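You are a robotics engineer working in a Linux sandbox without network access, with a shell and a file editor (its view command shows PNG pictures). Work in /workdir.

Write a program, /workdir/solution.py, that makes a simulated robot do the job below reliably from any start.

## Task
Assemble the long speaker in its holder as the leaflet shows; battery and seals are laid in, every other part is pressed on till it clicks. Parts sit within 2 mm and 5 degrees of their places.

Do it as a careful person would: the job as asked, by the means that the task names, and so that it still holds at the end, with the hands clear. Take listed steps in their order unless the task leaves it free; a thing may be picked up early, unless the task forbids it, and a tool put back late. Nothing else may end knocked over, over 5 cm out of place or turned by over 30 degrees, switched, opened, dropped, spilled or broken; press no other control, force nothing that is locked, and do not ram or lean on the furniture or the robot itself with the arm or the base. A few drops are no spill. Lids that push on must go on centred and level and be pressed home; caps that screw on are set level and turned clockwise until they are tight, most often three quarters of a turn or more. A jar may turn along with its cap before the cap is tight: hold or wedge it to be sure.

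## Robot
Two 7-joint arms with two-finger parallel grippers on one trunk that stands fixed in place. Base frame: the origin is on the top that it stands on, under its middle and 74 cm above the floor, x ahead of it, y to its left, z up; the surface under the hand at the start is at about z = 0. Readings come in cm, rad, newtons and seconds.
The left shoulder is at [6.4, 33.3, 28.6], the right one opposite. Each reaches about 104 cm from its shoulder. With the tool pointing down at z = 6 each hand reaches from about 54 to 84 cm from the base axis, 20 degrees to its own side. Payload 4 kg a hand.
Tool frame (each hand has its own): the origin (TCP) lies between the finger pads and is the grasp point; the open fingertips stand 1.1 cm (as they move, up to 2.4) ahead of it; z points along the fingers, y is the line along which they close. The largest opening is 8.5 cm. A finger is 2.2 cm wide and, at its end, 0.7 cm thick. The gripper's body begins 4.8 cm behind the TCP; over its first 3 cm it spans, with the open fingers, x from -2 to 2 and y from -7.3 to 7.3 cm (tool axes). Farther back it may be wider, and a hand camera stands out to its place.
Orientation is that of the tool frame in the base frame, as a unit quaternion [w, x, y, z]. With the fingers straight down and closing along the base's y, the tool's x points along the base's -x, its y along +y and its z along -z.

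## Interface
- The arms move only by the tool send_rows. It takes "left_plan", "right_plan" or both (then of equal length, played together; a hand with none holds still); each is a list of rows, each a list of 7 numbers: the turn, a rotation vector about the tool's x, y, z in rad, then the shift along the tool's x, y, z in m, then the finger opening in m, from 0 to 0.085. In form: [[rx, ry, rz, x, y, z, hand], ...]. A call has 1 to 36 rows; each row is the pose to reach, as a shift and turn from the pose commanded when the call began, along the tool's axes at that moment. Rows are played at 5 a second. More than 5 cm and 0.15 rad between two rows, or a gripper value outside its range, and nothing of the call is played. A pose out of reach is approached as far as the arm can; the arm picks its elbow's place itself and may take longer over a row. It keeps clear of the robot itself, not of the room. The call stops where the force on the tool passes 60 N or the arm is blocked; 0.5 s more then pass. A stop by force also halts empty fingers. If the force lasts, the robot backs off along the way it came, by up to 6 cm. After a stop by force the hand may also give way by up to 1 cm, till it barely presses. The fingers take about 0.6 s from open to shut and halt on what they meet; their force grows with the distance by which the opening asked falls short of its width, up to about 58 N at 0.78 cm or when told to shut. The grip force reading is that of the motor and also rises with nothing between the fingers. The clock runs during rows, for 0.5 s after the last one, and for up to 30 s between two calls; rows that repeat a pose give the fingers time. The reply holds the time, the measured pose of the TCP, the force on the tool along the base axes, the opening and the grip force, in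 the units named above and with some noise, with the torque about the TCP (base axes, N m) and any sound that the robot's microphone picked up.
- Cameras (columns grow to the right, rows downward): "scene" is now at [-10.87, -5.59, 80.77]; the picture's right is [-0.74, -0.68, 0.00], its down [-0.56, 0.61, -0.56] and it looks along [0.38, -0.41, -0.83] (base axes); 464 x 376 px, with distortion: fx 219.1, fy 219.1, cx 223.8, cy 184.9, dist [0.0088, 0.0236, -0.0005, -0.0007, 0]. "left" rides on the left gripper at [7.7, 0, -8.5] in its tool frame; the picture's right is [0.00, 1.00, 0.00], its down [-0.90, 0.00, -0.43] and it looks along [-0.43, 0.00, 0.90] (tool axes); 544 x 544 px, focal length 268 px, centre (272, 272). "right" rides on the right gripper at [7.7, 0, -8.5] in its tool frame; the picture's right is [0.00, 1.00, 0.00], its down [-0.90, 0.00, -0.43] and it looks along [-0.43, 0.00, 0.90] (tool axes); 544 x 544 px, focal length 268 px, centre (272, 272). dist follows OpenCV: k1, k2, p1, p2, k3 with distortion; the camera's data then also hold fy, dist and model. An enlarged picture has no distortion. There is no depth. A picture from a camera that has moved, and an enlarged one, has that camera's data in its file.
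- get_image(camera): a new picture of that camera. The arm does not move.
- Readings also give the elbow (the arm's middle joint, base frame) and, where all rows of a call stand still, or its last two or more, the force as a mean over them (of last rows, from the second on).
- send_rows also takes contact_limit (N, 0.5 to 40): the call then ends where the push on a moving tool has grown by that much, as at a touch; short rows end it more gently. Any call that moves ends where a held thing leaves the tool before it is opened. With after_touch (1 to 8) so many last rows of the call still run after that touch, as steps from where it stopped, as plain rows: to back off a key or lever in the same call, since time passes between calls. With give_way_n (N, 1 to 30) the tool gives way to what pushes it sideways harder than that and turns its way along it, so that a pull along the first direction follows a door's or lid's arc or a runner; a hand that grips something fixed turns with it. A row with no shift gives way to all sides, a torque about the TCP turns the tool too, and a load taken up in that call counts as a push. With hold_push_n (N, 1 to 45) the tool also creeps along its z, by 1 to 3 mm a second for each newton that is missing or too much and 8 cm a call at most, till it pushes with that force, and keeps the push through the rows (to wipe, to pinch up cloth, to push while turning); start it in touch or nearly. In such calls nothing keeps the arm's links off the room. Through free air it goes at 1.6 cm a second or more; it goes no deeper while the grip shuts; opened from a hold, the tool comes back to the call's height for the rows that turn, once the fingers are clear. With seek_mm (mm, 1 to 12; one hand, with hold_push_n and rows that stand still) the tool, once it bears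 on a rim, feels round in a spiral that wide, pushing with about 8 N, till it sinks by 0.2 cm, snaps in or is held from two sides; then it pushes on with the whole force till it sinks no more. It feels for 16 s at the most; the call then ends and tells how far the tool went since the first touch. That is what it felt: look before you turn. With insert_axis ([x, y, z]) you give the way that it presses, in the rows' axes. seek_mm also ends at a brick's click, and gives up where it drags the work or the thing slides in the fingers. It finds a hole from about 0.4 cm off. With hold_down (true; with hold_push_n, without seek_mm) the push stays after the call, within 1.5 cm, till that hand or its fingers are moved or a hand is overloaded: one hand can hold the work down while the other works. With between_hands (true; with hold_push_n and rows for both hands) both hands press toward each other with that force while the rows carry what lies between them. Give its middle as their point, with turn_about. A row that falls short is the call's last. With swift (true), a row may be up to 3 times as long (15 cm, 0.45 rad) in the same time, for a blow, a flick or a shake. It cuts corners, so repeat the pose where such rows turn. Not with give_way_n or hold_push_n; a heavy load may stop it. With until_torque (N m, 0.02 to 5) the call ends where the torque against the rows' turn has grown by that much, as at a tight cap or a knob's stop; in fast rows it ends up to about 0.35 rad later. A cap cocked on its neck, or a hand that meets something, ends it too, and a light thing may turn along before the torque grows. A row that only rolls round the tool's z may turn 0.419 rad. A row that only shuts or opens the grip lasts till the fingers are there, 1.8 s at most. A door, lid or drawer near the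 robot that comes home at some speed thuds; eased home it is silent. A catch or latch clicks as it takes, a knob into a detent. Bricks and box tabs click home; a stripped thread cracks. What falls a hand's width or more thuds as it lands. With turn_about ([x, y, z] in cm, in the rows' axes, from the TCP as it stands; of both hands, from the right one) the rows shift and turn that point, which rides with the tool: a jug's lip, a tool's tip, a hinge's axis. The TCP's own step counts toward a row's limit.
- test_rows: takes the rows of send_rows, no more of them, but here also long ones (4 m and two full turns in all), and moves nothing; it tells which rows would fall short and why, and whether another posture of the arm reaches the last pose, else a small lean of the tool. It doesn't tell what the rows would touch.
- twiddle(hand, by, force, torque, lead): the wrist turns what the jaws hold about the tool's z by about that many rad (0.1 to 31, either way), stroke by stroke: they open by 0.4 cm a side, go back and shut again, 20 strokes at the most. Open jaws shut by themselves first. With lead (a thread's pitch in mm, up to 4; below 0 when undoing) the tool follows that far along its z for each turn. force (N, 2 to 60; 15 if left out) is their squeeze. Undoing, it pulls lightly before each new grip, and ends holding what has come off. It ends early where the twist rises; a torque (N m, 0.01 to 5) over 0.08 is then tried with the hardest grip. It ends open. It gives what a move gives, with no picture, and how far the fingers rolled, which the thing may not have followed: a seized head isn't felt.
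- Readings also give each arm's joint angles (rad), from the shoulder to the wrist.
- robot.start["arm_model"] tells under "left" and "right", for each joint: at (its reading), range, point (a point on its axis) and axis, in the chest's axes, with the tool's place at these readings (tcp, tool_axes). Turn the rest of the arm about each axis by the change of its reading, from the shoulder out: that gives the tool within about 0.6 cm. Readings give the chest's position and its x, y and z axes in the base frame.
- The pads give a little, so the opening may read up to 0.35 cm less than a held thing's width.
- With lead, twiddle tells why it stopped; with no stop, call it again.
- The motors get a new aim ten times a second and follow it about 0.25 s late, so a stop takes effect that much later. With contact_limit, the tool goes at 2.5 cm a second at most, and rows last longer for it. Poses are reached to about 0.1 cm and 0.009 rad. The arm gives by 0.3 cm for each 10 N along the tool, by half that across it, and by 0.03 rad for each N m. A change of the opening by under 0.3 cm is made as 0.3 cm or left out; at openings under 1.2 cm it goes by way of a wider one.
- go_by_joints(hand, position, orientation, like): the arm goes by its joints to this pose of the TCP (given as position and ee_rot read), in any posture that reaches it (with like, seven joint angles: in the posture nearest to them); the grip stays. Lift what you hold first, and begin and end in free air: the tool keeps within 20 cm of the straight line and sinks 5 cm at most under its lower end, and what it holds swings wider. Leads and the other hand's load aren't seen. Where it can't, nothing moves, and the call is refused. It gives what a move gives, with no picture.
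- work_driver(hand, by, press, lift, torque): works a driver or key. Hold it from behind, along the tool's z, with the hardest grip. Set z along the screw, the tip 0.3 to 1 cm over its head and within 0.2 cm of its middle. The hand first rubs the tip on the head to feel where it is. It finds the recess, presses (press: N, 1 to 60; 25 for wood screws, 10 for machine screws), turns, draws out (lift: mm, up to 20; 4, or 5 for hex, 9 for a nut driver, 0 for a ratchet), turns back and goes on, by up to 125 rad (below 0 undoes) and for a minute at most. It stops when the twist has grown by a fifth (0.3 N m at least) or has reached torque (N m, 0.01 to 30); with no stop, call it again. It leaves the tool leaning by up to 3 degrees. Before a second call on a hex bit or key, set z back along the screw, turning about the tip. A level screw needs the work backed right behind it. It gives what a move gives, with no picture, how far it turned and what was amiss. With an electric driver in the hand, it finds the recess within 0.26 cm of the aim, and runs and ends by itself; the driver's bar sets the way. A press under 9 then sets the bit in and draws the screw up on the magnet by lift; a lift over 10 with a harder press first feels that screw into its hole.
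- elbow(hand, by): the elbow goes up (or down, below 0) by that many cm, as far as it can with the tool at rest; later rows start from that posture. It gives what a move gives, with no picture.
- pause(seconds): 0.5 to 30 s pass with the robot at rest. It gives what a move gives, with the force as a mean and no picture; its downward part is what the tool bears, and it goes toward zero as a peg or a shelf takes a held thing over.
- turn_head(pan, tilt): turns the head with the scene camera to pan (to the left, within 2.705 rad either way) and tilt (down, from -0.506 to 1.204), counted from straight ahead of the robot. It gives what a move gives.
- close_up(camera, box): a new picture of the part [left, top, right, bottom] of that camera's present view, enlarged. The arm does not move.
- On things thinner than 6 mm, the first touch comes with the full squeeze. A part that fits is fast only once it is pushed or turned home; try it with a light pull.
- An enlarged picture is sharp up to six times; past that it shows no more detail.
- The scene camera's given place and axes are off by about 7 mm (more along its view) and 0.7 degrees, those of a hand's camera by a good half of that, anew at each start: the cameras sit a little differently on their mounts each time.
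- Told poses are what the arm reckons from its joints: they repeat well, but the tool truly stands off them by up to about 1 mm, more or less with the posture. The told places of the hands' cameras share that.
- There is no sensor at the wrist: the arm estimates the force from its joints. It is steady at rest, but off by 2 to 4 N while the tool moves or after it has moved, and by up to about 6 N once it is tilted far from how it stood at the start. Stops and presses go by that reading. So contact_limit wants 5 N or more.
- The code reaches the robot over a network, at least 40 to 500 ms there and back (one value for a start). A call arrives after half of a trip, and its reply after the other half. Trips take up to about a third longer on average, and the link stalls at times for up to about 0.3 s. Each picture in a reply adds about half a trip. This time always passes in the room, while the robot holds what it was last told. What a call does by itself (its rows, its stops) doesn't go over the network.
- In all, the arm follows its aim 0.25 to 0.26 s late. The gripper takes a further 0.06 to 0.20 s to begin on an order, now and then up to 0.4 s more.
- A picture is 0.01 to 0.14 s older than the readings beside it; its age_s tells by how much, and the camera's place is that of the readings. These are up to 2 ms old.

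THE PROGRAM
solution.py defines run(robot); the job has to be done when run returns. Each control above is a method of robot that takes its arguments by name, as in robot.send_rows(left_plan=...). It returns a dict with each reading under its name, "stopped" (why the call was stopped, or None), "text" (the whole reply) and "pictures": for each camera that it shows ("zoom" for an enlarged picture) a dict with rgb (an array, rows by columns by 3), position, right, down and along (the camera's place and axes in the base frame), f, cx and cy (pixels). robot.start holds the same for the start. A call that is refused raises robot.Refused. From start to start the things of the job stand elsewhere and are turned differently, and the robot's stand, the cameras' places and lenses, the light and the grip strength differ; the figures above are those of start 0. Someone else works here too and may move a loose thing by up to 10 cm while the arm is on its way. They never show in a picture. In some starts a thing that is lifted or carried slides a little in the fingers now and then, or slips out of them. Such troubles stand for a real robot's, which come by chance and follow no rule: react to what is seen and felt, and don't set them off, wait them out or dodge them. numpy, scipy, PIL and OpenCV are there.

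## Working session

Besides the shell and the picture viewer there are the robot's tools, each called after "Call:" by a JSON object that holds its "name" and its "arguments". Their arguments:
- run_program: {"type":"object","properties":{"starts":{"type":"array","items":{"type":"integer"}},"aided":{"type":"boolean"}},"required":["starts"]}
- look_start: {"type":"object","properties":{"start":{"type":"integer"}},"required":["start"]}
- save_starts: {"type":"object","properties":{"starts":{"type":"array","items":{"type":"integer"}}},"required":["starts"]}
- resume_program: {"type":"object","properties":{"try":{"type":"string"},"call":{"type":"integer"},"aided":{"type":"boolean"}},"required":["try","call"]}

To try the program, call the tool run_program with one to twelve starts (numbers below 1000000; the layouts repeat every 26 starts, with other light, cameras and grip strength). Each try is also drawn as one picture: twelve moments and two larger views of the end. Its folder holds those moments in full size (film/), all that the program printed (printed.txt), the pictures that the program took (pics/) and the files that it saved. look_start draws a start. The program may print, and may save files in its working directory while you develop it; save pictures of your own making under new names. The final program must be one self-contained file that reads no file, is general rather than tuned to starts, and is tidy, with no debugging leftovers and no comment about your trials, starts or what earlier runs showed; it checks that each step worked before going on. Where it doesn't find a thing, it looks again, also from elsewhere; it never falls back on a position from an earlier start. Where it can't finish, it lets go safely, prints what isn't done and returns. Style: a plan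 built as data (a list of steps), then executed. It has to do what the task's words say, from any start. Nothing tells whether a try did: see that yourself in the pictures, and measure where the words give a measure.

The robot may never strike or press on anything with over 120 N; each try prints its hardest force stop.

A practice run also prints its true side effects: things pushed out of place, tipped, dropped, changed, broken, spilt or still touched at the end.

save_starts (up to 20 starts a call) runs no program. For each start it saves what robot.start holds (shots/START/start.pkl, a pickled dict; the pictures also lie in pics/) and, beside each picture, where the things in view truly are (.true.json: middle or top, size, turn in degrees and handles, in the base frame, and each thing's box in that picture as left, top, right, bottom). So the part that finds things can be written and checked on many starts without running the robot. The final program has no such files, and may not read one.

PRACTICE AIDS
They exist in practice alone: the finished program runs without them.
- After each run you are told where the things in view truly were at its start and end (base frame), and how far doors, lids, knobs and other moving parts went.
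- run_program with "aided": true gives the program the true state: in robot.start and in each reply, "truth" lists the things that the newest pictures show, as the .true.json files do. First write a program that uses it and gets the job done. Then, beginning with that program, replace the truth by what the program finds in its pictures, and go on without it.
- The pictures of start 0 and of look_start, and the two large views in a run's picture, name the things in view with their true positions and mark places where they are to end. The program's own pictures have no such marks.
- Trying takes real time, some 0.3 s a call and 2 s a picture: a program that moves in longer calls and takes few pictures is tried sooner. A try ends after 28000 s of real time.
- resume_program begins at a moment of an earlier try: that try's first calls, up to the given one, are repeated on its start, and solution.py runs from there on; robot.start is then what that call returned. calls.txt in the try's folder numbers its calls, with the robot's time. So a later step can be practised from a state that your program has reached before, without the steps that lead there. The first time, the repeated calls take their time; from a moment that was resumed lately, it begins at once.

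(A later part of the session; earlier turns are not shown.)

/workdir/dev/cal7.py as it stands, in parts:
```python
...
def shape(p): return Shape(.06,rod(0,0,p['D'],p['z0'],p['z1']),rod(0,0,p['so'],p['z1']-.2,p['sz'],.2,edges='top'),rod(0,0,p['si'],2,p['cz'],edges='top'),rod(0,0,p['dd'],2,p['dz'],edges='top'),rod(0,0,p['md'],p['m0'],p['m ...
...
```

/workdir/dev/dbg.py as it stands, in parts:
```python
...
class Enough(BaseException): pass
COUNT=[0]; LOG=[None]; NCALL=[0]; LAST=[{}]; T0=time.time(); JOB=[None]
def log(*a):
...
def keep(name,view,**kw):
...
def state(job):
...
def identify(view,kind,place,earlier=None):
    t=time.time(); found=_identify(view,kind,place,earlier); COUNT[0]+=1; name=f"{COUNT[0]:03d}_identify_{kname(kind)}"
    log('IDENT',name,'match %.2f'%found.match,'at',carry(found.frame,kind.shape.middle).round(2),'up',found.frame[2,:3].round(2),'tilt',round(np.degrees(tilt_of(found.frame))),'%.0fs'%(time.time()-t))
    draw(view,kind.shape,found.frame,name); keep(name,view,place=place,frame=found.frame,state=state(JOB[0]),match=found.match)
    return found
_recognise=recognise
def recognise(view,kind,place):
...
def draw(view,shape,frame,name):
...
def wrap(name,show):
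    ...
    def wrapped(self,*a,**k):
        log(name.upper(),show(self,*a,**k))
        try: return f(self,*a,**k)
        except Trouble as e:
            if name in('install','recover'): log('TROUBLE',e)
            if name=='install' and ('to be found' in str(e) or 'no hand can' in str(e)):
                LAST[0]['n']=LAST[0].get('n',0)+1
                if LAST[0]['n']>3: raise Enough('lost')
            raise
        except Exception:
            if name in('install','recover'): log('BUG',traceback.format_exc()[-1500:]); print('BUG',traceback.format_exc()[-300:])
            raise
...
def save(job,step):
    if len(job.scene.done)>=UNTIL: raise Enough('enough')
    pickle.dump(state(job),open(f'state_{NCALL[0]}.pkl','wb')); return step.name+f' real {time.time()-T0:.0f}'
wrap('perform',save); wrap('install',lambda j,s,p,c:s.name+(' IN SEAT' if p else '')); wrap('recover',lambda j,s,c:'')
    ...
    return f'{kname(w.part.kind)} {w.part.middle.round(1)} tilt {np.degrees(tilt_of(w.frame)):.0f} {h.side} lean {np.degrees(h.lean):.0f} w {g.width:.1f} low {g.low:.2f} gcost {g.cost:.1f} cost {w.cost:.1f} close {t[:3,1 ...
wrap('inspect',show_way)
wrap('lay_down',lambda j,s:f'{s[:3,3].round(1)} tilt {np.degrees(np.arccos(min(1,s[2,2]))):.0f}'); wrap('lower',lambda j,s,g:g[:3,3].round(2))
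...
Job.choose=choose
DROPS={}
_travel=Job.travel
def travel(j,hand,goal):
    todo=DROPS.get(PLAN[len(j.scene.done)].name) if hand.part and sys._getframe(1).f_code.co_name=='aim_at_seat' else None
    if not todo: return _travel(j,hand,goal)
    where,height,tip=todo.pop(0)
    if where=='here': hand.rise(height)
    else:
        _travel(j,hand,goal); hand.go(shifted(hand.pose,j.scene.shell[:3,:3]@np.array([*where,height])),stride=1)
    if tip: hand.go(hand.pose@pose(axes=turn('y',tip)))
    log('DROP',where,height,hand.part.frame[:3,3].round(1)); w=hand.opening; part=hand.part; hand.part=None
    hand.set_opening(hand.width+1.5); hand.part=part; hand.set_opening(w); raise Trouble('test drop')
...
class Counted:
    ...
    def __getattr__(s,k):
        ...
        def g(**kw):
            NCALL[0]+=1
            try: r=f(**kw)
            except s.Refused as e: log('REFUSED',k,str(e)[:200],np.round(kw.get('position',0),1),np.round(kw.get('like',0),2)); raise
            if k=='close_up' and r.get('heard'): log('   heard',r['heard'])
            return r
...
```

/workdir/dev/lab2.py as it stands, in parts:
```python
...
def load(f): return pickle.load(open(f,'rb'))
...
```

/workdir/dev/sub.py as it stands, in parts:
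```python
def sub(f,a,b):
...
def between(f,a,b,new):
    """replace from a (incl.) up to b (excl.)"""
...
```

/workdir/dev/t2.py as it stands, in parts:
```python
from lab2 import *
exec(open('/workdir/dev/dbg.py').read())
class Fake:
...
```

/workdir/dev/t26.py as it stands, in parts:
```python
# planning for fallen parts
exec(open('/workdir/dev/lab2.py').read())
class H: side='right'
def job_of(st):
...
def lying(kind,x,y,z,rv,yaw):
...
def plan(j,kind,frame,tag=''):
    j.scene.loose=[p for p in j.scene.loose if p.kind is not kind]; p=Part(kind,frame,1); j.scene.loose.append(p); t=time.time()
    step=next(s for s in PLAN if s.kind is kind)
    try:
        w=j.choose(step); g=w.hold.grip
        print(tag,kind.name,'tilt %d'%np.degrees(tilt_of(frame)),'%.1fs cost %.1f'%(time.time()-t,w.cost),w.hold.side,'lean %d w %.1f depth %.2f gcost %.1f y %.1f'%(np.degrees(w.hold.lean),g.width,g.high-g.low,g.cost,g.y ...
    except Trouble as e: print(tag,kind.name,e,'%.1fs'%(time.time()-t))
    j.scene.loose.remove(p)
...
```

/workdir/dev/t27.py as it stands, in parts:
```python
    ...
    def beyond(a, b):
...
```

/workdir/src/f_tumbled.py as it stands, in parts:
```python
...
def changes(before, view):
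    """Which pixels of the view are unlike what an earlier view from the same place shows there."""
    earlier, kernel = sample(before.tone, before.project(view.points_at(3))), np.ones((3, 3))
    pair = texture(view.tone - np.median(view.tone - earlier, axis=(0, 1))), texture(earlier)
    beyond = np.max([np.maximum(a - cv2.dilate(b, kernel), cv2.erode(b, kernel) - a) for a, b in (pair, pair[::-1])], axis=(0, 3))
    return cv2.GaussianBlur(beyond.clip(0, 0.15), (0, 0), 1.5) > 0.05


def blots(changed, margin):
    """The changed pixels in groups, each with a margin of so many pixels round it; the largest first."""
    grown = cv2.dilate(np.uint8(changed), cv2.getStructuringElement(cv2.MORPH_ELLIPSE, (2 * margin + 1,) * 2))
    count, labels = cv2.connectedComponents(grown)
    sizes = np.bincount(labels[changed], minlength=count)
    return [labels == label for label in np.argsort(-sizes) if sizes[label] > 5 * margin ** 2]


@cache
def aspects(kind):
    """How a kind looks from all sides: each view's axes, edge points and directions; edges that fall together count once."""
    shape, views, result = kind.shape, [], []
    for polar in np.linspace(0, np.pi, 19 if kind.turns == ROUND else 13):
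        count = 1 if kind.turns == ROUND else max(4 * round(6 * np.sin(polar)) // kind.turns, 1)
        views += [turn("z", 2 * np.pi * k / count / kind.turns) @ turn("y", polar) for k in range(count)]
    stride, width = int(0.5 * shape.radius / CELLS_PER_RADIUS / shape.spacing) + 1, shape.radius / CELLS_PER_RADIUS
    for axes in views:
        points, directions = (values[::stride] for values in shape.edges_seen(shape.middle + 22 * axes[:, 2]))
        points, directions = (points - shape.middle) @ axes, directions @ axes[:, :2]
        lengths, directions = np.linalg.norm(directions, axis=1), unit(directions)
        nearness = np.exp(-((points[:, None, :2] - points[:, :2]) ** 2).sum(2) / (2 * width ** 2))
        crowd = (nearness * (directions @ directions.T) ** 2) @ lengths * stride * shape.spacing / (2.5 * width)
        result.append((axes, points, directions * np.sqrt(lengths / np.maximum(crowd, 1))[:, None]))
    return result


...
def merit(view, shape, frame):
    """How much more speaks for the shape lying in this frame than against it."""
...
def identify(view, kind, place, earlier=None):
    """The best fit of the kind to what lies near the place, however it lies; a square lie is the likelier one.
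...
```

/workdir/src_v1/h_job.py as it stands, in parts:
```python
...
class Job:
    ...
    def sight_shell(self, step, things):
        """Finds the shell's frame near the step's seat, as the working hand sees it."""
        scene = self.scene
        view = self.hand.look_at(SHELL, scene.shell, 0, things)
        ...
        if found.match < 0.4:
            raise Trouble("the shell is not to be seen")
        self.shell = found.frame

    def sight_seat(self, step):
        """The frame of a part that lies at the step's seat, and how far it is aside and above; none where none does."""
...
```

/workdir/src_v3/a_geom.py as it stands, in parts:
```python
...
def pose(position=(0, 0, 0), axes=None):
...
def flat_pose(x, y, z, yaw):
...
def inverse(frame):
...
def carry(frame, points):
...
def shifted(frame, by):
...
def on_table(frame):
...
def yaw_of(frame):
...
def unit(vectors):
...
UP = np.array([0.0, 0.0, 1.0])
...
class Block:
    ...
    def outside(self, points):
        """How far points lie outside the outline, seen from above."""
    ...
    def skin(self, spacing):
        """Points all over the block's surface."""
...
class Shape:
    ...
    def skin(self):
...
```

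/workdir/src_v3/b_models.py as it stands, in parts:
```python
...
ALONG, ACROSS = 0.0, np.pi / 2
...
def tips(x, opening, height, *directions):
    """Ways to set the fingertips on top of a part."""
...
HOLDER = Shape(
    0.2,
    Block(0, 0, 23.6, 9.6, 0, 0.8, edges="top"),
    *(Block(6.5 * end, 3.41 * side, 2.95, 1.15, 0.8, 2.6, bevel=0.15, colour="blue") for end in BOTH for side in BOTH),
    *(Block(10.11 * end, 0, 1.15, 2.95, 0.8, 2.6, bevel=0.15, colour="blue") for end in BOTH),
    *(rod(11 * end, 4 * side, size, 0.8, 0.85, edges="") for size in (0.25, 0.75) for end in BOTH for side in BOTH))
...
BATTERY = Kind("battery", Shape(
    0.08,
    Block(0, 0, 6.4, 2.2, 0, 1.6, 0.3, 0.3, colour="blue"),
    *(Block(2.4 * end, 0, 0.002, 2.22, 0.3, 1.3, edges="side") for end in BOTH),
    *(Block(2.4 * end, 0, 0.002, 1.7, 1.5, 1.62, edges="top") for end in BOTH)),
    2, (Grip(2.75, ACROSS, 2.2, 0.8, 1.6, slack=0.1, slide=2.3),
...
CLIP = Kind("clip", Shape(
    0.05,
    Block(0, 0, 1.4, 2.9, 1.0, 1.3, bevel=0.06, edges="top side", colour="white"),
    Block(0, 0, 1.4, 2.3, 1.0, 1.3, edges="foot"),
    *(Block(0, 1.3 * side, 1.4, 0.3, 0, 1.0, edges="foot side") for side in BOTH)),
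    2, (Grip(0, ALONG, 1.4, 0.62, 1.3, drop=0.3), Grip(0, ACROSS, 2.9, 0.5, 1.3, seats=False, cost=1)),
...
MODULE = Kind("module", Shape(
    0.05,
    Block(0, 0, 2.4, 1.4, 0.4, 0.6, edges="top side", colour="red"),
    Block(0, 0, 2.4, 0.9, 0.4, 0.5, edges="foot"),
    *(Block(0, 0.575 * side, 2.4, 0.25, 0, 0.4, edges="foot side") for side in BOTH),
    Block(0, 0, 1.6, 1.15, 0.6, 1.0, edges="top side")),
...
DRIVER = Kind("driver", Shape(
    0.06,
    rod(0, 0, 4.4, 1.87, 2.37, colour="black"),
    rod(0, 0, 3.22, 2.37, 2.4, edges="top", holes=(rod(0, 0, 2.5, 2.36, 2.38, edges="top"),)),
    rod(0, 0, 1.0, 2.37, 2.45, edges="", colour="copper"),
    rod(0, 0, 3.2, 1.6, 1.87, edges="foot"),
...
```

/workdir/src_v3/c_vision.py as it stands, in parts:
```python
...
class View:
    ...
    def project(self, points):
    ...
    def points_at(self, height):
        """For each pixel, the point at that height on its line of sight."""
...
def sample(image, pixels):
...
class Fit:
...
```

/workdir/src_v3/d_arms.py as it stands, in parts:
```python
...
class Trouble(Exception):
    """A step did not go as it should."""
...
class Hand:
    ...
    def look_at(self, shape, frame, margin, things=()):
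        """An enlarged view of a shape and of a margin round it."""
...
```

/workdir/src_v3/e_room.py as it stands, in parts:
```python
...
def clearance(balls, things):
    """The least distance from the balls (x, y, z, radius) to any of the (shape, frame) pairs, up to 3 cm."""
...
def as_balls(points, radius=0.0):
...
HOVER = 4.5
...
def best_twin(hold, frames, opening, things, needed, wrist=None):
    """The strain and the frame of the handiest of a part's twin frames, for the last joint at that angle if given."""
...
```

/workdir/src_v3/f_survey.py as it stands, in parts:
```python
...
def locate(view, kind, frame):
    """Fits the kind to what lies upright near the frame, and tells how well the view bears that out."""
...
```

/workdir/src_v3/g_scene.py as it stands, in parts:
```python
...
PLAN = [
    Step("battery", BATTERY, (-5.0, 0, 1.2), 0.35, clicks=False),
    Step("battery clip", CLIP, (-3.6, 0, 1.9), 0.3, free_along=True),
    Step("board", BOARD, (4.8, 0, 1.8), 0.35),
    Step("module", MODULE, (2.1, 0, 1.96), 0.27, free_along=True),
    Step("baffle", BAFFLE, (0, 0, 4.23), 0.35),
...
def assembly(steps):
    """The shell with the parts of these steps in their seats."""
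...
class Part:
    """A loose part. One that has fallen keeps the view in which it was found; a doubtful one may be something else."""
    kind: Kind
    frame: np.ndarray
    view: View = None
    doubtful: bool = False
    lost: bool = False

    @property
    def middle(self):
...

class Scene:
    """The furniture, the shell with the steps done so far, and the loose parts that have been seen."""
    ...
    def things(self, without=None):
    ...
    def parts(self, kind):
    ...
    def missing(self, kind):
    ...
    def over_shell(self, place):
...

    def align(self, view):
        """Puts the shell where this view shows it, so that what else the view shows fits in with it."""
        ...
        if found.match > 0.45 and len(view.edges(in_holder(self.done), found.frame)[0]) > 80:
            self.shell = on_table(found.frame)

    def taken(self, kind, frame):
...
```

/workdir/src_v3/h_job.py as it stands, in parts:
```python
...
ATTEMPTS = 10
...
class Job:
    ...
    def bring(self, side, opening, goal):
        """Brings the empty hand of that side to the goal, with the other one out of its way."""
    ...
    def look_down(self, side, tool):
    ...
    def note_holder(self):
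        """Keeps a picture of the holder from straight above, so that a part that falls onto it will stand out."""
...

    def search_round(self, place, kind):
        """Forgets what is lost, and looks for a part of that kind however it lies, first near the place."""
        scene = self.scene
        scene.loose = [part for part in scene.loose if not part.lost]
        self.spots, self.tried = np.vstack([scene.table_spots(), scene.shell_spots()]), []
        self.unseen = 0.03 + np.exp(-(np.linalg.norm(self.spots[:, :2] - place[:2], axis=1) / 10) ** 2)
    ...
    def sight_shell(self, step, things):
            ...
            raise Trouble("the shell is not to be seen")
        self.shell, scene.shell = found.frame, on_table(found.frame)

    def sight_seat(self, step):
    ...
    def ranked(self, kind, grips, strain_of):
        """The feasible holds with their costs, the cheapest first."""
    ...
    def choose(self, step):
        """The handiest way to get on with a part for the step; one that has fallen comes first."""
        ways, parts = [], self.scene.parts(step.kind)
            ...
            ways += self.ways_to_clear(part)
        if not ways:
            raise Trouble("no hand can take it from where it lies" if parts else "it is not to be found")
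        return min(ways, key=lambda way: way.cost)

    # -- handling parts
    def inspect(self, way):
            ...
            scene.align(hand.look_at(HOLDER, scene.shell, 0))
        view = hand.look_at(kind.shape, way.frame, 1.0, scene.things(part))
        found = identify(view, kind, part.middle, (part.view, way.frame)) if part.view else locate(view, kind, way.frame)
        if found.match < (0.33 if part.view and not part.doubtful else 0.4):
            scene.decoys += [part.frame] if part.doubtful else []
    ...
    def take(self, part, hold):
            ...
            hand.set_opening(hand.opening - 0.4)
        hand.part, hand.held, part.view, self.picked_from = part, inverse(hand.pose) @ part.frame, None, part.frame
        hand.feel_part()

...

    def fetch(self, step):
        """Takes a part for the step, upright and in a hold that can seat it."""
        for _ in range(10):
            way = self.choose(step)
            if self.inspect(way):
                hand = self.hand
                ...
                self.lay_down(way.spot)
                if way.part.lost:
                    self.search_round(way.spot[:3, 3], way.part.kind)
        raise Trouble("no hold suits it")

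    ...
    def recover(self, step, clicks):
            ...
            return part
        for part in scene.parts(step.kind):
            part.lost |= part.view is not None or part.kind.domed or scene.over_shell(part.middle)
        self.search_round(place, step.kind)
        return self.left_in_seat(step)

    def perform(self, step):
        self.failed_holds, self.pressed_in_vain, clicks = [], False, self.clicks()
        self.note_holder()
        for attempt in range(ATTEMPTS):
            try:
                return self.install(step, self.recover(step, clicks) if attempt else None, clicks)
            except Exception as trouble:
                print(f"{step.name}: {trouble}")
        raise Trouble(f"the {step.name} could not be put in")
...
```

View /tmp/m.png

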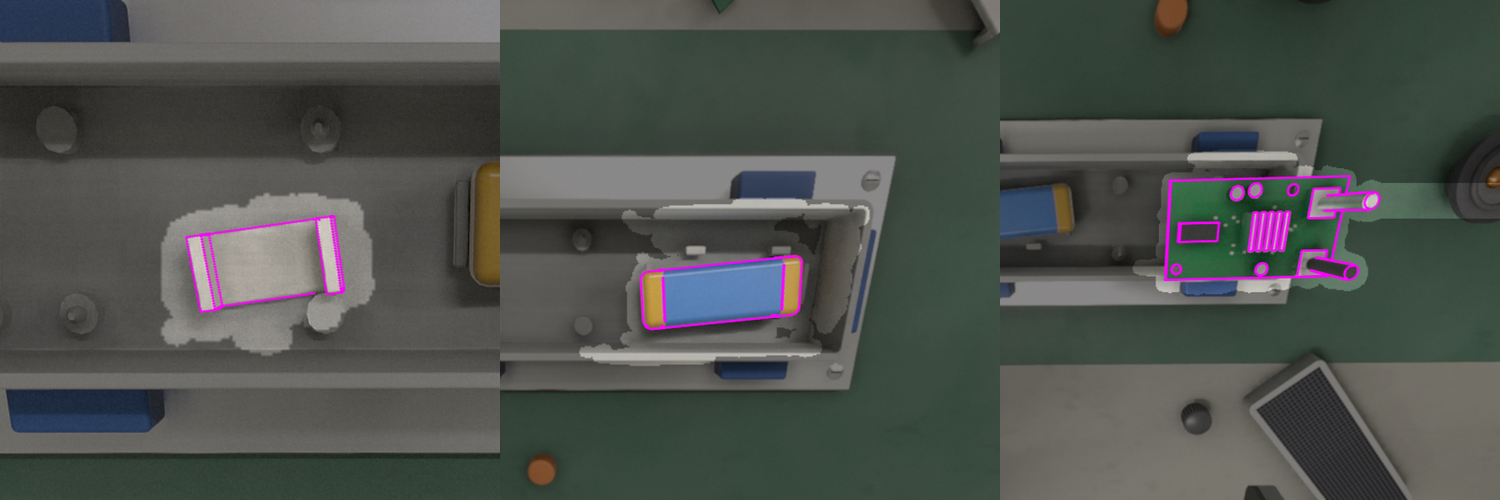

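```bash
cd /workdir; python - <<'EOF'
import sys; sys.path.insert(0,'dev')
from sub import *
between('src/f_tumbled.py',"def blots(","@cache\ndef aspects","")
sub('src/f_tumbled.py',"    return cv2.GaussianBlur(beyond.clip(0, 0.15), (0, 0), 1.5) > 0.05","    return np.float32(cv2.GaussianBlur(beyond.clip(0, 0.15), (0, 0), 1.5) > 0.05)")
f='src/g_scene.py'
sub(f,'''    """A loose part. One that has fallen keeps the view in which it was found; a doubtful one may be something else."""''',
'''    """A loose part. One that has fallen keeps the view in which it was found; a doubtful one may be something else.

    One that was seen to be new on the holder needs no second look.
    """''')
sub(f,"    doubtful: bool = False\n","    doubtful: bool = False\n    on_holder: bool = False\n")
sub(f,'''    def align(self, view):''','''    def move_shell(self, frame):
        for part in self.loose:
            if part.on_holder:
                part.frame = on_table(frame) @ inverse(self.shell) @ part.frame
        self.shell = on_table(frame)

    def align(self, view):''')
sub(f,"            self.shell = on_table(found.frame)\n","            self.move_shell(found.frame)\n")
f='src/h_job.py'
sub(f,"        self.shell, scene.shell = found.frame, on_table(found.frame)\n","        self.shell = found.frame\n        scene.move_shell(found.frame)\n")
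sub(f,'''    def search_round(self, place, kind):''','''    def search_holder(self, kind):
        """Looks for a part of that kind where the holder looks unlike it did before the step; tells whether one is there."""
        scene, shape, (outlook, before) = self.scene, kind.shape, self.before
        view = self.look_down(*outlook)
        changed, scale = changes(before, view), view.focal / (view.eye[2] - 3)
        on_holder = HOLDER.box.outside(carry(inverse(scene.shell), view.points_at(3))) < 1
        density = cv2.GaussianBlur(changed * on_holder, (0, 0), 0.5 * shape.radius * scale)
        if density.max() < 0.12:
            return False
        places = [view.points_at(level + shape.middle[2]).reshape(-1, 3)[density.argmax()] for level in (1.5, 4.8)]
        close = self.hand.look_at(shape, pose(places[0]), shape.radius, scene.things())
        close.mask = sample(cv2.dilate(changed, np.ones((7, 7))), view.project(close.points_at(3)))
        found = max((identify(close, kind, place) for place in places), key=lambda found: merit(close, shape, found.frame))
        if found.match > 0.3:
            scene.loose.append(Part(kind, found.frame, close, on_holder=True))
        return found.match > 0.3

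    def search_round(self, place, kind):''')
sub(f,'''        """Forgets what is lost, and looks for a part of that kind however it lies, first near the place."""
        scene = self.scene
        scene.loose = [part for part in scene.loose if not part.lost]
''','''        """Looks for a part of that kind however it lies, first near the place."""
        scene = self.scene
''')
sub(f,'''                if way.part.lost:
''','''                if way.part.lost:
                    self.scene.loose.remove(way.part)
''')
sub(f,'''        for part in scene.parts(step.kind):
            part.lost |= part.view is not None or part.kind.domed or scene.over_shell(part.middle)
        self.search_round(place, step.kind)
''','''        for part in scene.parts(step.kind):
            part.lost |= part.view is not None or part.kind.domed or scene.over_shell(part.middle)
        scene.loose = [part for part in scene.loose if not part.lost]
        if not (scene.missing(step.kind) and self.before and self.search_holder(step.kind)):
            self.search_round(place, step.kind)
''')
sub(f,'''        self.note_holder()
        for attempt in range(ATTEMPTS):
            try:
''','''        for attempt in range(ATTEMPTS):
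            try:
                if not attempt:
                    self.note_holder()
''')
sub(f,'''        view = hand.look_at(kind.shape, way.frame, 1.0, scene.things(part))
        found = identify(view, kind, part.middle, (part.view, way.frame)) if part.view else locate(view, kind, way.frame)
''','''        if part.on_holder:
            found = Fit(part.frame, 1.0)
        else:
            view = hand.look_at(kind.shape, way.frame, 1.0, scene.things(part))
            found = identify(view, kind, part.middle, (part.view, way.frame)) if part.view else locate(view, kind, way.frame)
''')
sub(f,"        hand.part, hand.held, part.view, self.picked_from = part, inverse(hand.pose) @ part.frame, None, part.frame\n",
"        hand.part, hand.held, self.picked_from = part, inverse(hand.pose) @ part.frame, part.frame\n        part.view, part.on_holder = None, False\n")
EOF
cat > dev/t31.py <<'EOF'
# can parts that rest at random in the shell be taken?
from t26 import *
def rest(j,kind,rng,near):
    while True:
        rv=[(0,0,0),(180,0,0),(90,0,0),(0,90,0)][rng.choice(4,p=near)]
        step=next(s for s in PLAN if s.kind is kind); u=step.seat[0]+rng.normal(0,2 if kind.shape.radius<3 else .8); v=rng.normal(0,1 if kind.shape.radius<3 else .5)
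        yaw=rng.normal(0,40 if kind.shape.radius<3 else 7)
        f=j.scene.shell@lying(kind,u,v,7,rv,yaw); th=[(assembly(j.scene.done),j.scene.shell)]; sk=as_balls(carry(f,kind.shape.skin[::3]))
        for dz in np.arange(0,6,.05):
            if clearance(sk-(0,0,dz,0),th)<0.0: break
        f=shifted(f,-(dz-.05)*UP); low=carry(f,kind.shape.skin)[:,2].min()
        if low<(3.7 if len(j.scene.done)<5 else 9): return f,(round(u,1),round(v,1),round(low,1),rv,round(yaw))
if __name__=='__main__':
    rng=np.random.default_rng(0)
    for run in sys.argv[2:]:
      for kind,n,near in ((BATTERY,0,(.8,0,.2,0)),(CLIP,1,(.3,.3,.05,.35)),(MODULE,3,(.4,.3,.25,.05))):
        if kind.name not in sys.argv[1]: continue
        st=load(sorted(glob.glob(f'/workdir/runs/{run}/state_*.pkl'),key=lambda f:int(f.split('_')[-1][:-4]))[n]); j=job_of(st)
        for _ in range(8):
            f,tag=rest(j,kind,rng,near); plan(j,kind,f,str(tag))
EOF
cd dev; sed -i 's/^exec(open(.*lab2.*$/from lab2 import */' t26.py; python t31.py battery,clip 052_start52 > /tmp/o1 & python t31.py module 052_start52 052_start62 > /tmp/o2; wait; cat /tmp/o1 /tmp/o2 | sed 's/np.float64//g' | cut -c1-170
```

```text
(-5.1, 0.3, (1.9), (0, 0, 0), 1) battery no hand can take it from where it lies 12.0s
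(-4.7, 0.7, (1.9), (90, 0, 0), 7) battery no hand can take it from where it lies 7.8s
(-5.2, -0.6, (1.9), (90, 0, 0), -5) battery no hand can take it from where it lies 8.1s
(-5.3, 0.2, (1.9), (90, 0, 0), 7) battery tilt 89 8.7s cost 51.3 right lean 10 w 1.6 depth 0.44 gcost 5.4 y 2.1 -> (array([ 29. , -24.9,   1.8]), 90, 'drop 0.00')
(-3.9, -0.3, (1.9), (0, 0, 0), 2) battery tilt 0 1.3s cost 17.2 right lean -5 w 6.4 depth 0.80 gcost 0.0 y 0.0 -> (array([ 24.9, -20.1,   0. ]), 0, 'drop 0.00')
(-4.9, -0.4, (1.9), (0, 0, 0), -6) battery no hand can take it from where it lies 12.6s
(-4.8, -0.5, (1.9), (0, 0, 0), -1) battery no hand can take it from where it lies 12.6s
(-4.6, 0.1, (1.9), (0, 0, 0), 2) battery no hand can take it from where it lies 12.5s
(-3.9, 0.8, (2.8), (180, 0, 0), 60) clip tilt 180 3.3s cost 30.0 right lean -20 w 3.2 depth 0.98 gcost 1.3 y 0.0 -> (array([ 36.5, -68.5,   1.4]), 92, 'drop 0.00')
(-4.2, 1.5, (2.8), (180, 0, 0), 78) clip tilt 180 3.4s cost 37.7 right lean -20 w 3.2 depth 0.98 gcost 2.3 y 0.5 -> (array([ 36.5, -68.6,   1.9]), 92, 'drop 0.80')
(-1.0, 0.4, (2.8), (0, 0, 0), -48) clip tilt 0 0.3s cost 19.9 right lean 20 w 1.4 depth 0.68 gcost 0.0 y 0.0 -> None
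(-1.7, 0.0, (2.8), (0, 90, 0), 80) clip tilt 89 3.0s cost 8.0 right lean -10 w 2.9 depth 1.05 gcost 0.6 y -0.5 -> (array([ 36.9, -68.2,   0.1]), 12, 'drop 0.00')
(-4.9, -0.4, (2.8), (180, 0, 0), -44) clip tilt 180 3.5s cost 30.6 right lean -20 w 3.2 depth 1.25 gcost 1.3 y 0.0 -> (array([ 32.3, -67.9,   1.4]), 92, 'drop 0.00')
(-2.3, 0.6, (2.8), (0, 90, 0), 52) clip tilt 89 3.6s cost 14.7 right lean -10 w 3.1 depth 1.05 gcost 1.4 y 0.5 -> (array([ 36.8, -68.1,   1.1]), 19, 'drop 0.59')
(-0.2, -0.3, (2.8), (0, 90, 0), 63) clip tilt 89 3.0s cost 8.5 right lean -10 w 2.9 depth 1.05 gcost 0.6 y -0.5 -> (array([ 32.8, -68.1,   0.1]), 12, 'drop 0.00')
(-5.1, 0.2, (2.8), (0, 90, 0), 41) clip tilt 89 4.3s cost 16.8 right lean -10 w 3.1 depth 0.45 gcost 4.8 y 0.0 -> (array([ 32.9, -67.9,   0.6]), 19, 'drop 0.08')
(1.8, 0.6, (2.4), (180, 0, 0), 4) module tilt 180 3.4s cost 38.4 right lean -25 w 2.4 depth 0.95 gcost 0.0 y 0.0 -> (array([ 32.5, -68. ,   1.5]), 87, 'drop 0.76')
(2.8, 1.3, (2.7), (90, 0, 0), 38) module tilt 89 4.3s cost 23.5 right lean 10 w 2.2 depth 0.63 gcost 3.4 y 0.4 -> (array([ 29.1, -64.4,   0.9]), 43, 'drop 0.00')
(-0.4, -0.6, (1.6), (180, 0, 0), 2) module no hand can take it from where it lies 24.0s
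(1.7, -1.2, (2.0), (90, 0, 0), -29) module tilt 89 9.5s cost 28.1 right lean 10 w 2.4 depth 0.75 gcost 7.5 y 0.4 -> (array([ 32.8, -67.8,   0.9]), 43, 'drop -0.00')
(1.5, 0.4, (2.4), (90, 0, 0), 42) module tilt 89 3.8s cost 19.5 right lean 0 w 2.5 depth 0.75 gcost 1.0 y 0.0 -> (array([ 32.8, -68.1,   0.6]), 26, 'drop 0.04')
(4.8, -0.7, (3.4), (0, 0, 0), 14) module tilt 0 0.5s cost 14.8 right lean 0 w 2.4 depth 0.57 gcost 0.0 y 0.0 -> (array([ 29. , -56.1,   0. ]), 0, 'drop 0.00')
(2.3, -0.7, (2.4), (180, 0, 0), -37) module tilt 180 7.5s cost 37.3 right lean -10 w 2.4 depth 0.95 gcost 0.9 y 0.9 -> (array([ 32.7, -68.5,   0.8]), 102, 'drop -0.00')
(2.5, -1.0, (2.4), (180, 0, 0), -8) module tilt 180 13.2s cost 36.2 right lean -14 w 2.7 depth 0.95 gcost 1.3 y 0.9 -> (array([ 28.8, -64.5,   1.3]), 97, 'drop 0.00')
(3.2, 0.2, (3.4), (0, 0, 0), 14) module tilt 0 0.7s cost 13.6 right lean 0 w 2.4 depth 0.57 gcost 0.0 y 0.0 -> (array([ 40.8, -43.9,   0. ]), 0, 'drop 0.00')
(1.8, 0.8, (2.4), (180, 0, 0), 60) module tilt 180 3.4s cost 35.0 right lean -10 w 1.4 depth 0.78 gcost 0.5 y 0.4 -> (array([ 32.7, -60.4,   1.7]), 102, 'drop 0.44')
(4.7, 0.4, (3.4), (0, 0, 0), -48) module tilt 0 0.6s cost 9.0 right lean -5 w 1.4 depth 0.57 gcost 0.0 y 0.0 -> None
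(3.4, -1.3, (3.4), (90, 0, 0), 16) module tilt 89 2.4s cost 18.7 right lean 0 w 2.4 depth 0.75 gcost 1.6 y 0.9 -> (array([ 32.8, -60.1,   1.4]), 22, 'drop 1.14')
(3.5, -1.2, (3.0), (180, 0, 0), -26) module tilt 180 3.7s cost 33.4 right lean -14 w 2.8 depth 0.62 gcost 2.9 y 0.4 -> (array([ 32.5, -64.3,   1.3]), 97, 'drop -0.00')
(-2.3, 0.1, (3.2), (0, 0, 0), 27) module tilt 0 0.8s cost 9.6 right lean -5 w 1.4 depth 0.57 gcost 0.0 y 0.0 -> None
(4.0, 0.0, (3.2), (90, 0, 0), 80) module tilt 89 2.6s cost 11.8 right lean -10 w 2.4 depth 0.75 gcost 1.5 y -0.4 -> (array([ 32.8, -64. ,   0.2]), 12, 'drop 0.09')
(0.8, -0.4, (2.4), (180, 0, 0), -44) module tilt 180 2.1s cost 29.6 right lean -20 w 1.4 depth 0.78 gcost 0.5 y 0.4 -> (array([ 32.7, -56.4,   1.2]), 92, 'drop -0.00')
```

```bash
cd /workdir; python - <<'EOF'
import sys; sys.path.insert(0,'dev')
from sub import *
f='src/h_job.py'
sub(f,'''        """The handiest way to get on with a part for the step; one that has fallen comes first."""''',
'''        """The handiest way to get on with a part for the step, if there is one; a part that has fallen comes first."""''')
sub(f,'''        if not ways:
            raise Trouble("no hand can take it from where it lies" if parts else "it is not to be found")
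        return min(ways, key=lambda way: way.cost)
''','''        return min(ways, key=lambda way: way.cost, default=None)
''')
sub(f,'''    def fetch(self, step):
        """Takes a part for the step, upright and in a hold that can seat it."""
        for _ in range(10):
            way = self.choose(step)
''','''    def drag(self, part):
        """Sets the fingertips on top of the part and draws it a little towards the middle of the shell."""
        scene, skin = self.scene, carry(part.frame, part.kind.shape.skin)
        top, things = skin[skin[:, 2] > skin[:, 2].max() - 0.15].mean(0), scene.things(part)
        inward = unit((scene.shell[:3, 3] - top) * (1, 1, 0))
        for aside in (0, 0.5, 1.0):
            frames = [flat_pose(*top + aside * inward, yaw_of(scene.shell) + k * np.pi / 4) for k in range(8)]
            for hold in self.ranked(DRIVER, tips(0, 0, 0, ALONG), lambda hold: best_twin(hold, frames, 0, things, 0.05)):
                tool = best_twin(hold, frames, 0, things, 0.05)[1] @ hold.tool
                hand = self.bring(hold.side, 0.0, shifted(tool, HOVER * UP))
                hand.go(shifted(tool, 1.2 * UP), stride=1, contact_limit=10)
                hand.follow([shifted(tool, -0.6 * UP)], 0.15, contact_limit=6)
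                hand.follow([shifted(hand.aim, hand.offset + 2 * inward)] * 2, 0.2, contact_limit=15)
                return hand.follow([shifted(hand.pose, HOVER * UP)], 0.5)

    def fetch(self, step):
        """Takes a part for the step, upright and in a hold that can seat it."""
        for _ in range(10):
            if not self.scene.parts(step.kind):
                raise Trouble("it is not to be found")
            way = self.choose(step)
            if way is None:
                self.drag(self.scene.parts(step.kind)[-1])
                raise Trouble("no hand can take it from where it lies")
''')
f='dev/dbg.py'
sub(f,"    draw(view,kind.shape,found.frame,name); keep(name,view,place=place,frame=found.frame,state=state(JOB[0]),match=found.match)\n    return found\n_recognise",
"    tr=[(t['centre'],t.get('yaw'),t.get('tilt')) for t in LAST[0].get('truth') or [] if TRUE[kind.name] in t['name']]\n    if tr: log('      truth',tr)\n    draw(view,kind.shape,found.frame,name); keep(name,view,place=place,frame=found.frame,state=state(JOB[0]),match=found.match,truth=tr,mask=None if view.mask is None else cv2.imencode('.png',np.uint8(255*view.mask))[1],diff=sys._getframe(2).f_code.co_name=='search_holder')\n    return found\nTRUE={'battery':'battery pack','clip':'clip','board':'board','module':'module','baffle':'baffle','seal':'seal','driver':'driver','bass disc':'disc','button':'button','knob':'knob','grille':'grille'}\n_changes=changes\ndef changes(before,view):\n    r=_changes(before,view); COUNT[0]+=1; name=f'{COUNT[0]:03d}_changes'; keep(name+'_ref',before); keep(name+'_now',view,state=state(JOB[0]))\n    im=(255*(view.rgb/255.)**.7*(.6+.4*r[...,None])).astype(np.uint8); Image.fromarray(im).save(name+'.jpg',quality=85); log('CHANGES',name,int(r.sum())); return r\n_recognise")
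sub(f,"            if k=='close_up' and r.get('heard')","            if k=='close_up': LAST[0]['truth']=r.get('truth')\n            if k=='close_up' and r.get('heard')")
sub(f,"('to be found' in str(e) or 'no hand can' in str(e))","('to be found' in str(e) or 'no hand can' in str(e) or 'no longer' in str(e))")
sub(f,"                if LAST[0]['n']>3: raise Enough('lost')","                if LAST[0]['n']>LIMIT[0]: raise Enough('lost')")
sub(f,"COUNT=[0]; LOG","LIMIT=[5]; COUNT=[0]; LOG")
sub(f,"    pickle.dump(state(job),open(f'state_","    LAST[0]['n']=0; pickle.dump(state(job),open(f'state_")
sub(f,"wrap('inspect',show_way)","wrap('inspect',show_way); wrap('drag',lambda j,p:'')")
EOF
cat > dev/drop.py <<'EOF'

# practice only: random drops over the holder and the shell
SETS=[(PLAN[:5],[],5),(PLAN[5:],['battery','battery clip','module'],13)]
SKIP=[]
def SETUP(robot):
    global UNTIL
    for n in range(99):
        try: os.mkdir(f'/workdir/dev/tick/{n}'); break
        except FileExistsError: pass
    rng=np.random.default_rng(int(time.time()*1000)%10**9+n); steps,skip,until=SETS[n%len(SETS)]; LIMIT[0]=2
    if len(steps)>5: steps=[steps[k] for k in sorted(rng.choice(len(steps),5,replace=False))]
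    for s in steps:
        a=rng.uniform(0,2*np.pi); r=0 if rng.random()<.25 else rng.uniform(.3,3.5)
        DROPS[s.name]=[((round(r*np.cos(a)*1.3,1),round(r*np.sin(a)*.8,1)),0.05,0)]
    SKIP.extend(skip); LAST[0]['until']=steps[-1]; log('SET',n,DROPS); print('SET',n,{k:tuple(map(float,v[0][0])) for k,v in DROPS.items()})
_perform=Job.perform
def perform(job,step):
    CURRENT[0]=step
    if step.name in SKIP:
        job.scene.loose=job.scene.loose; return
    _perform(job,step)
    if step is LAST[0]['until']: raise Enough('all drops recovered')
Job.perform=perform
Scene.missing=lambda self,kind: sum(s.kind is kind and s not in self.done for s in PLAN)>len(self.parts(kind))
EOF
python - <<'EOF'
import sys; sys.path.insert(0,'/workdir/dev')
from sub import *
sub('dev/dbg.py',"DROPS.get(PLAN[len(j.scene.done)].name)","DROPS.get((CURRENT[0] or PLAN[len(j.scene.done)]).name)")
sub('dev/dbg.py',"DROPS={}\n","DROPS={}; CURRENT=[None]\n")
EOF
sed -i 's/^        w=j.choose(step); g=w.hold.grip/        w=j.choose(step)\n        if w is None: raise Trouble("none")\n        g=w.hold.grip/' dev/t26.py
cat > dev/t32.py <<'EOF'
from t31 import *
class FH:
    side='right'; offset=np.zeros(3); aim=pose=np.eye(4)
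    def go(s,*a,**k): print('go',a[0][:3,3],a[0][:3,1].round(2),a[0][:3,2].round(2))
    def follow(s,*a,**k): pass
j=job_of(load(sorted(glob.glob('/workdir/runs/052_start52/state_*.pkl'),key=lambda f:int(f.split('_')[-1][:-4]))[0])); j.bring=lambda *a:FH()
p=Part(BATTERY,j.scene.shell@lying(BATTERY,-5,.6,1.9,(0,0,0),5)); print(p.middle); t=time.time(); j.drag(p); print(time.time()-t)
EOF
cd dev; python t32.py; cd ..; python -c "
import json;d=json.load(open('shots/0/pics/'+sorted(f for f in __import__('os').listdir('shots/0/pics') if 'scene' in f and 'true' in f)[0]));print([t['name'] for t in (d if isinstance(d,list) else d.get('things',d))])"; rm -rf dev/tick; mkdir dev/tick; dev/build.sh dev/dbg.py dev/drop.py
```

```text
[ 29.536 -35.078   2.71 ]
go [ 28.904 -35.078   7.2  ] [ 0. -1.  0.] [-0.09 -0.   -1.  ]
0.6093602180480957
['battery pack', 'orange seal', 'orange seal', 'white battery clip', 'circuit board', 'red wireless module', 'black baffle', 'bar driver', 'bar driver', 'silver bass disc', 'ribbed volume knob', 'orange power button', 'long grille', 'header card', 'long divider', 'short divider']
2452 solution.py
```

```bash
cd /workdir; sed -i 's/self.ranked(DRIVER, tips(0, 0, 0, ALONG)/self.ranked(part.kind, tips(0, 0, 0, ALONG)/' src/h_job.py; dev/build.sh dev/dbg.py dev/drop.py
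```

```text
2452 solution.py
```

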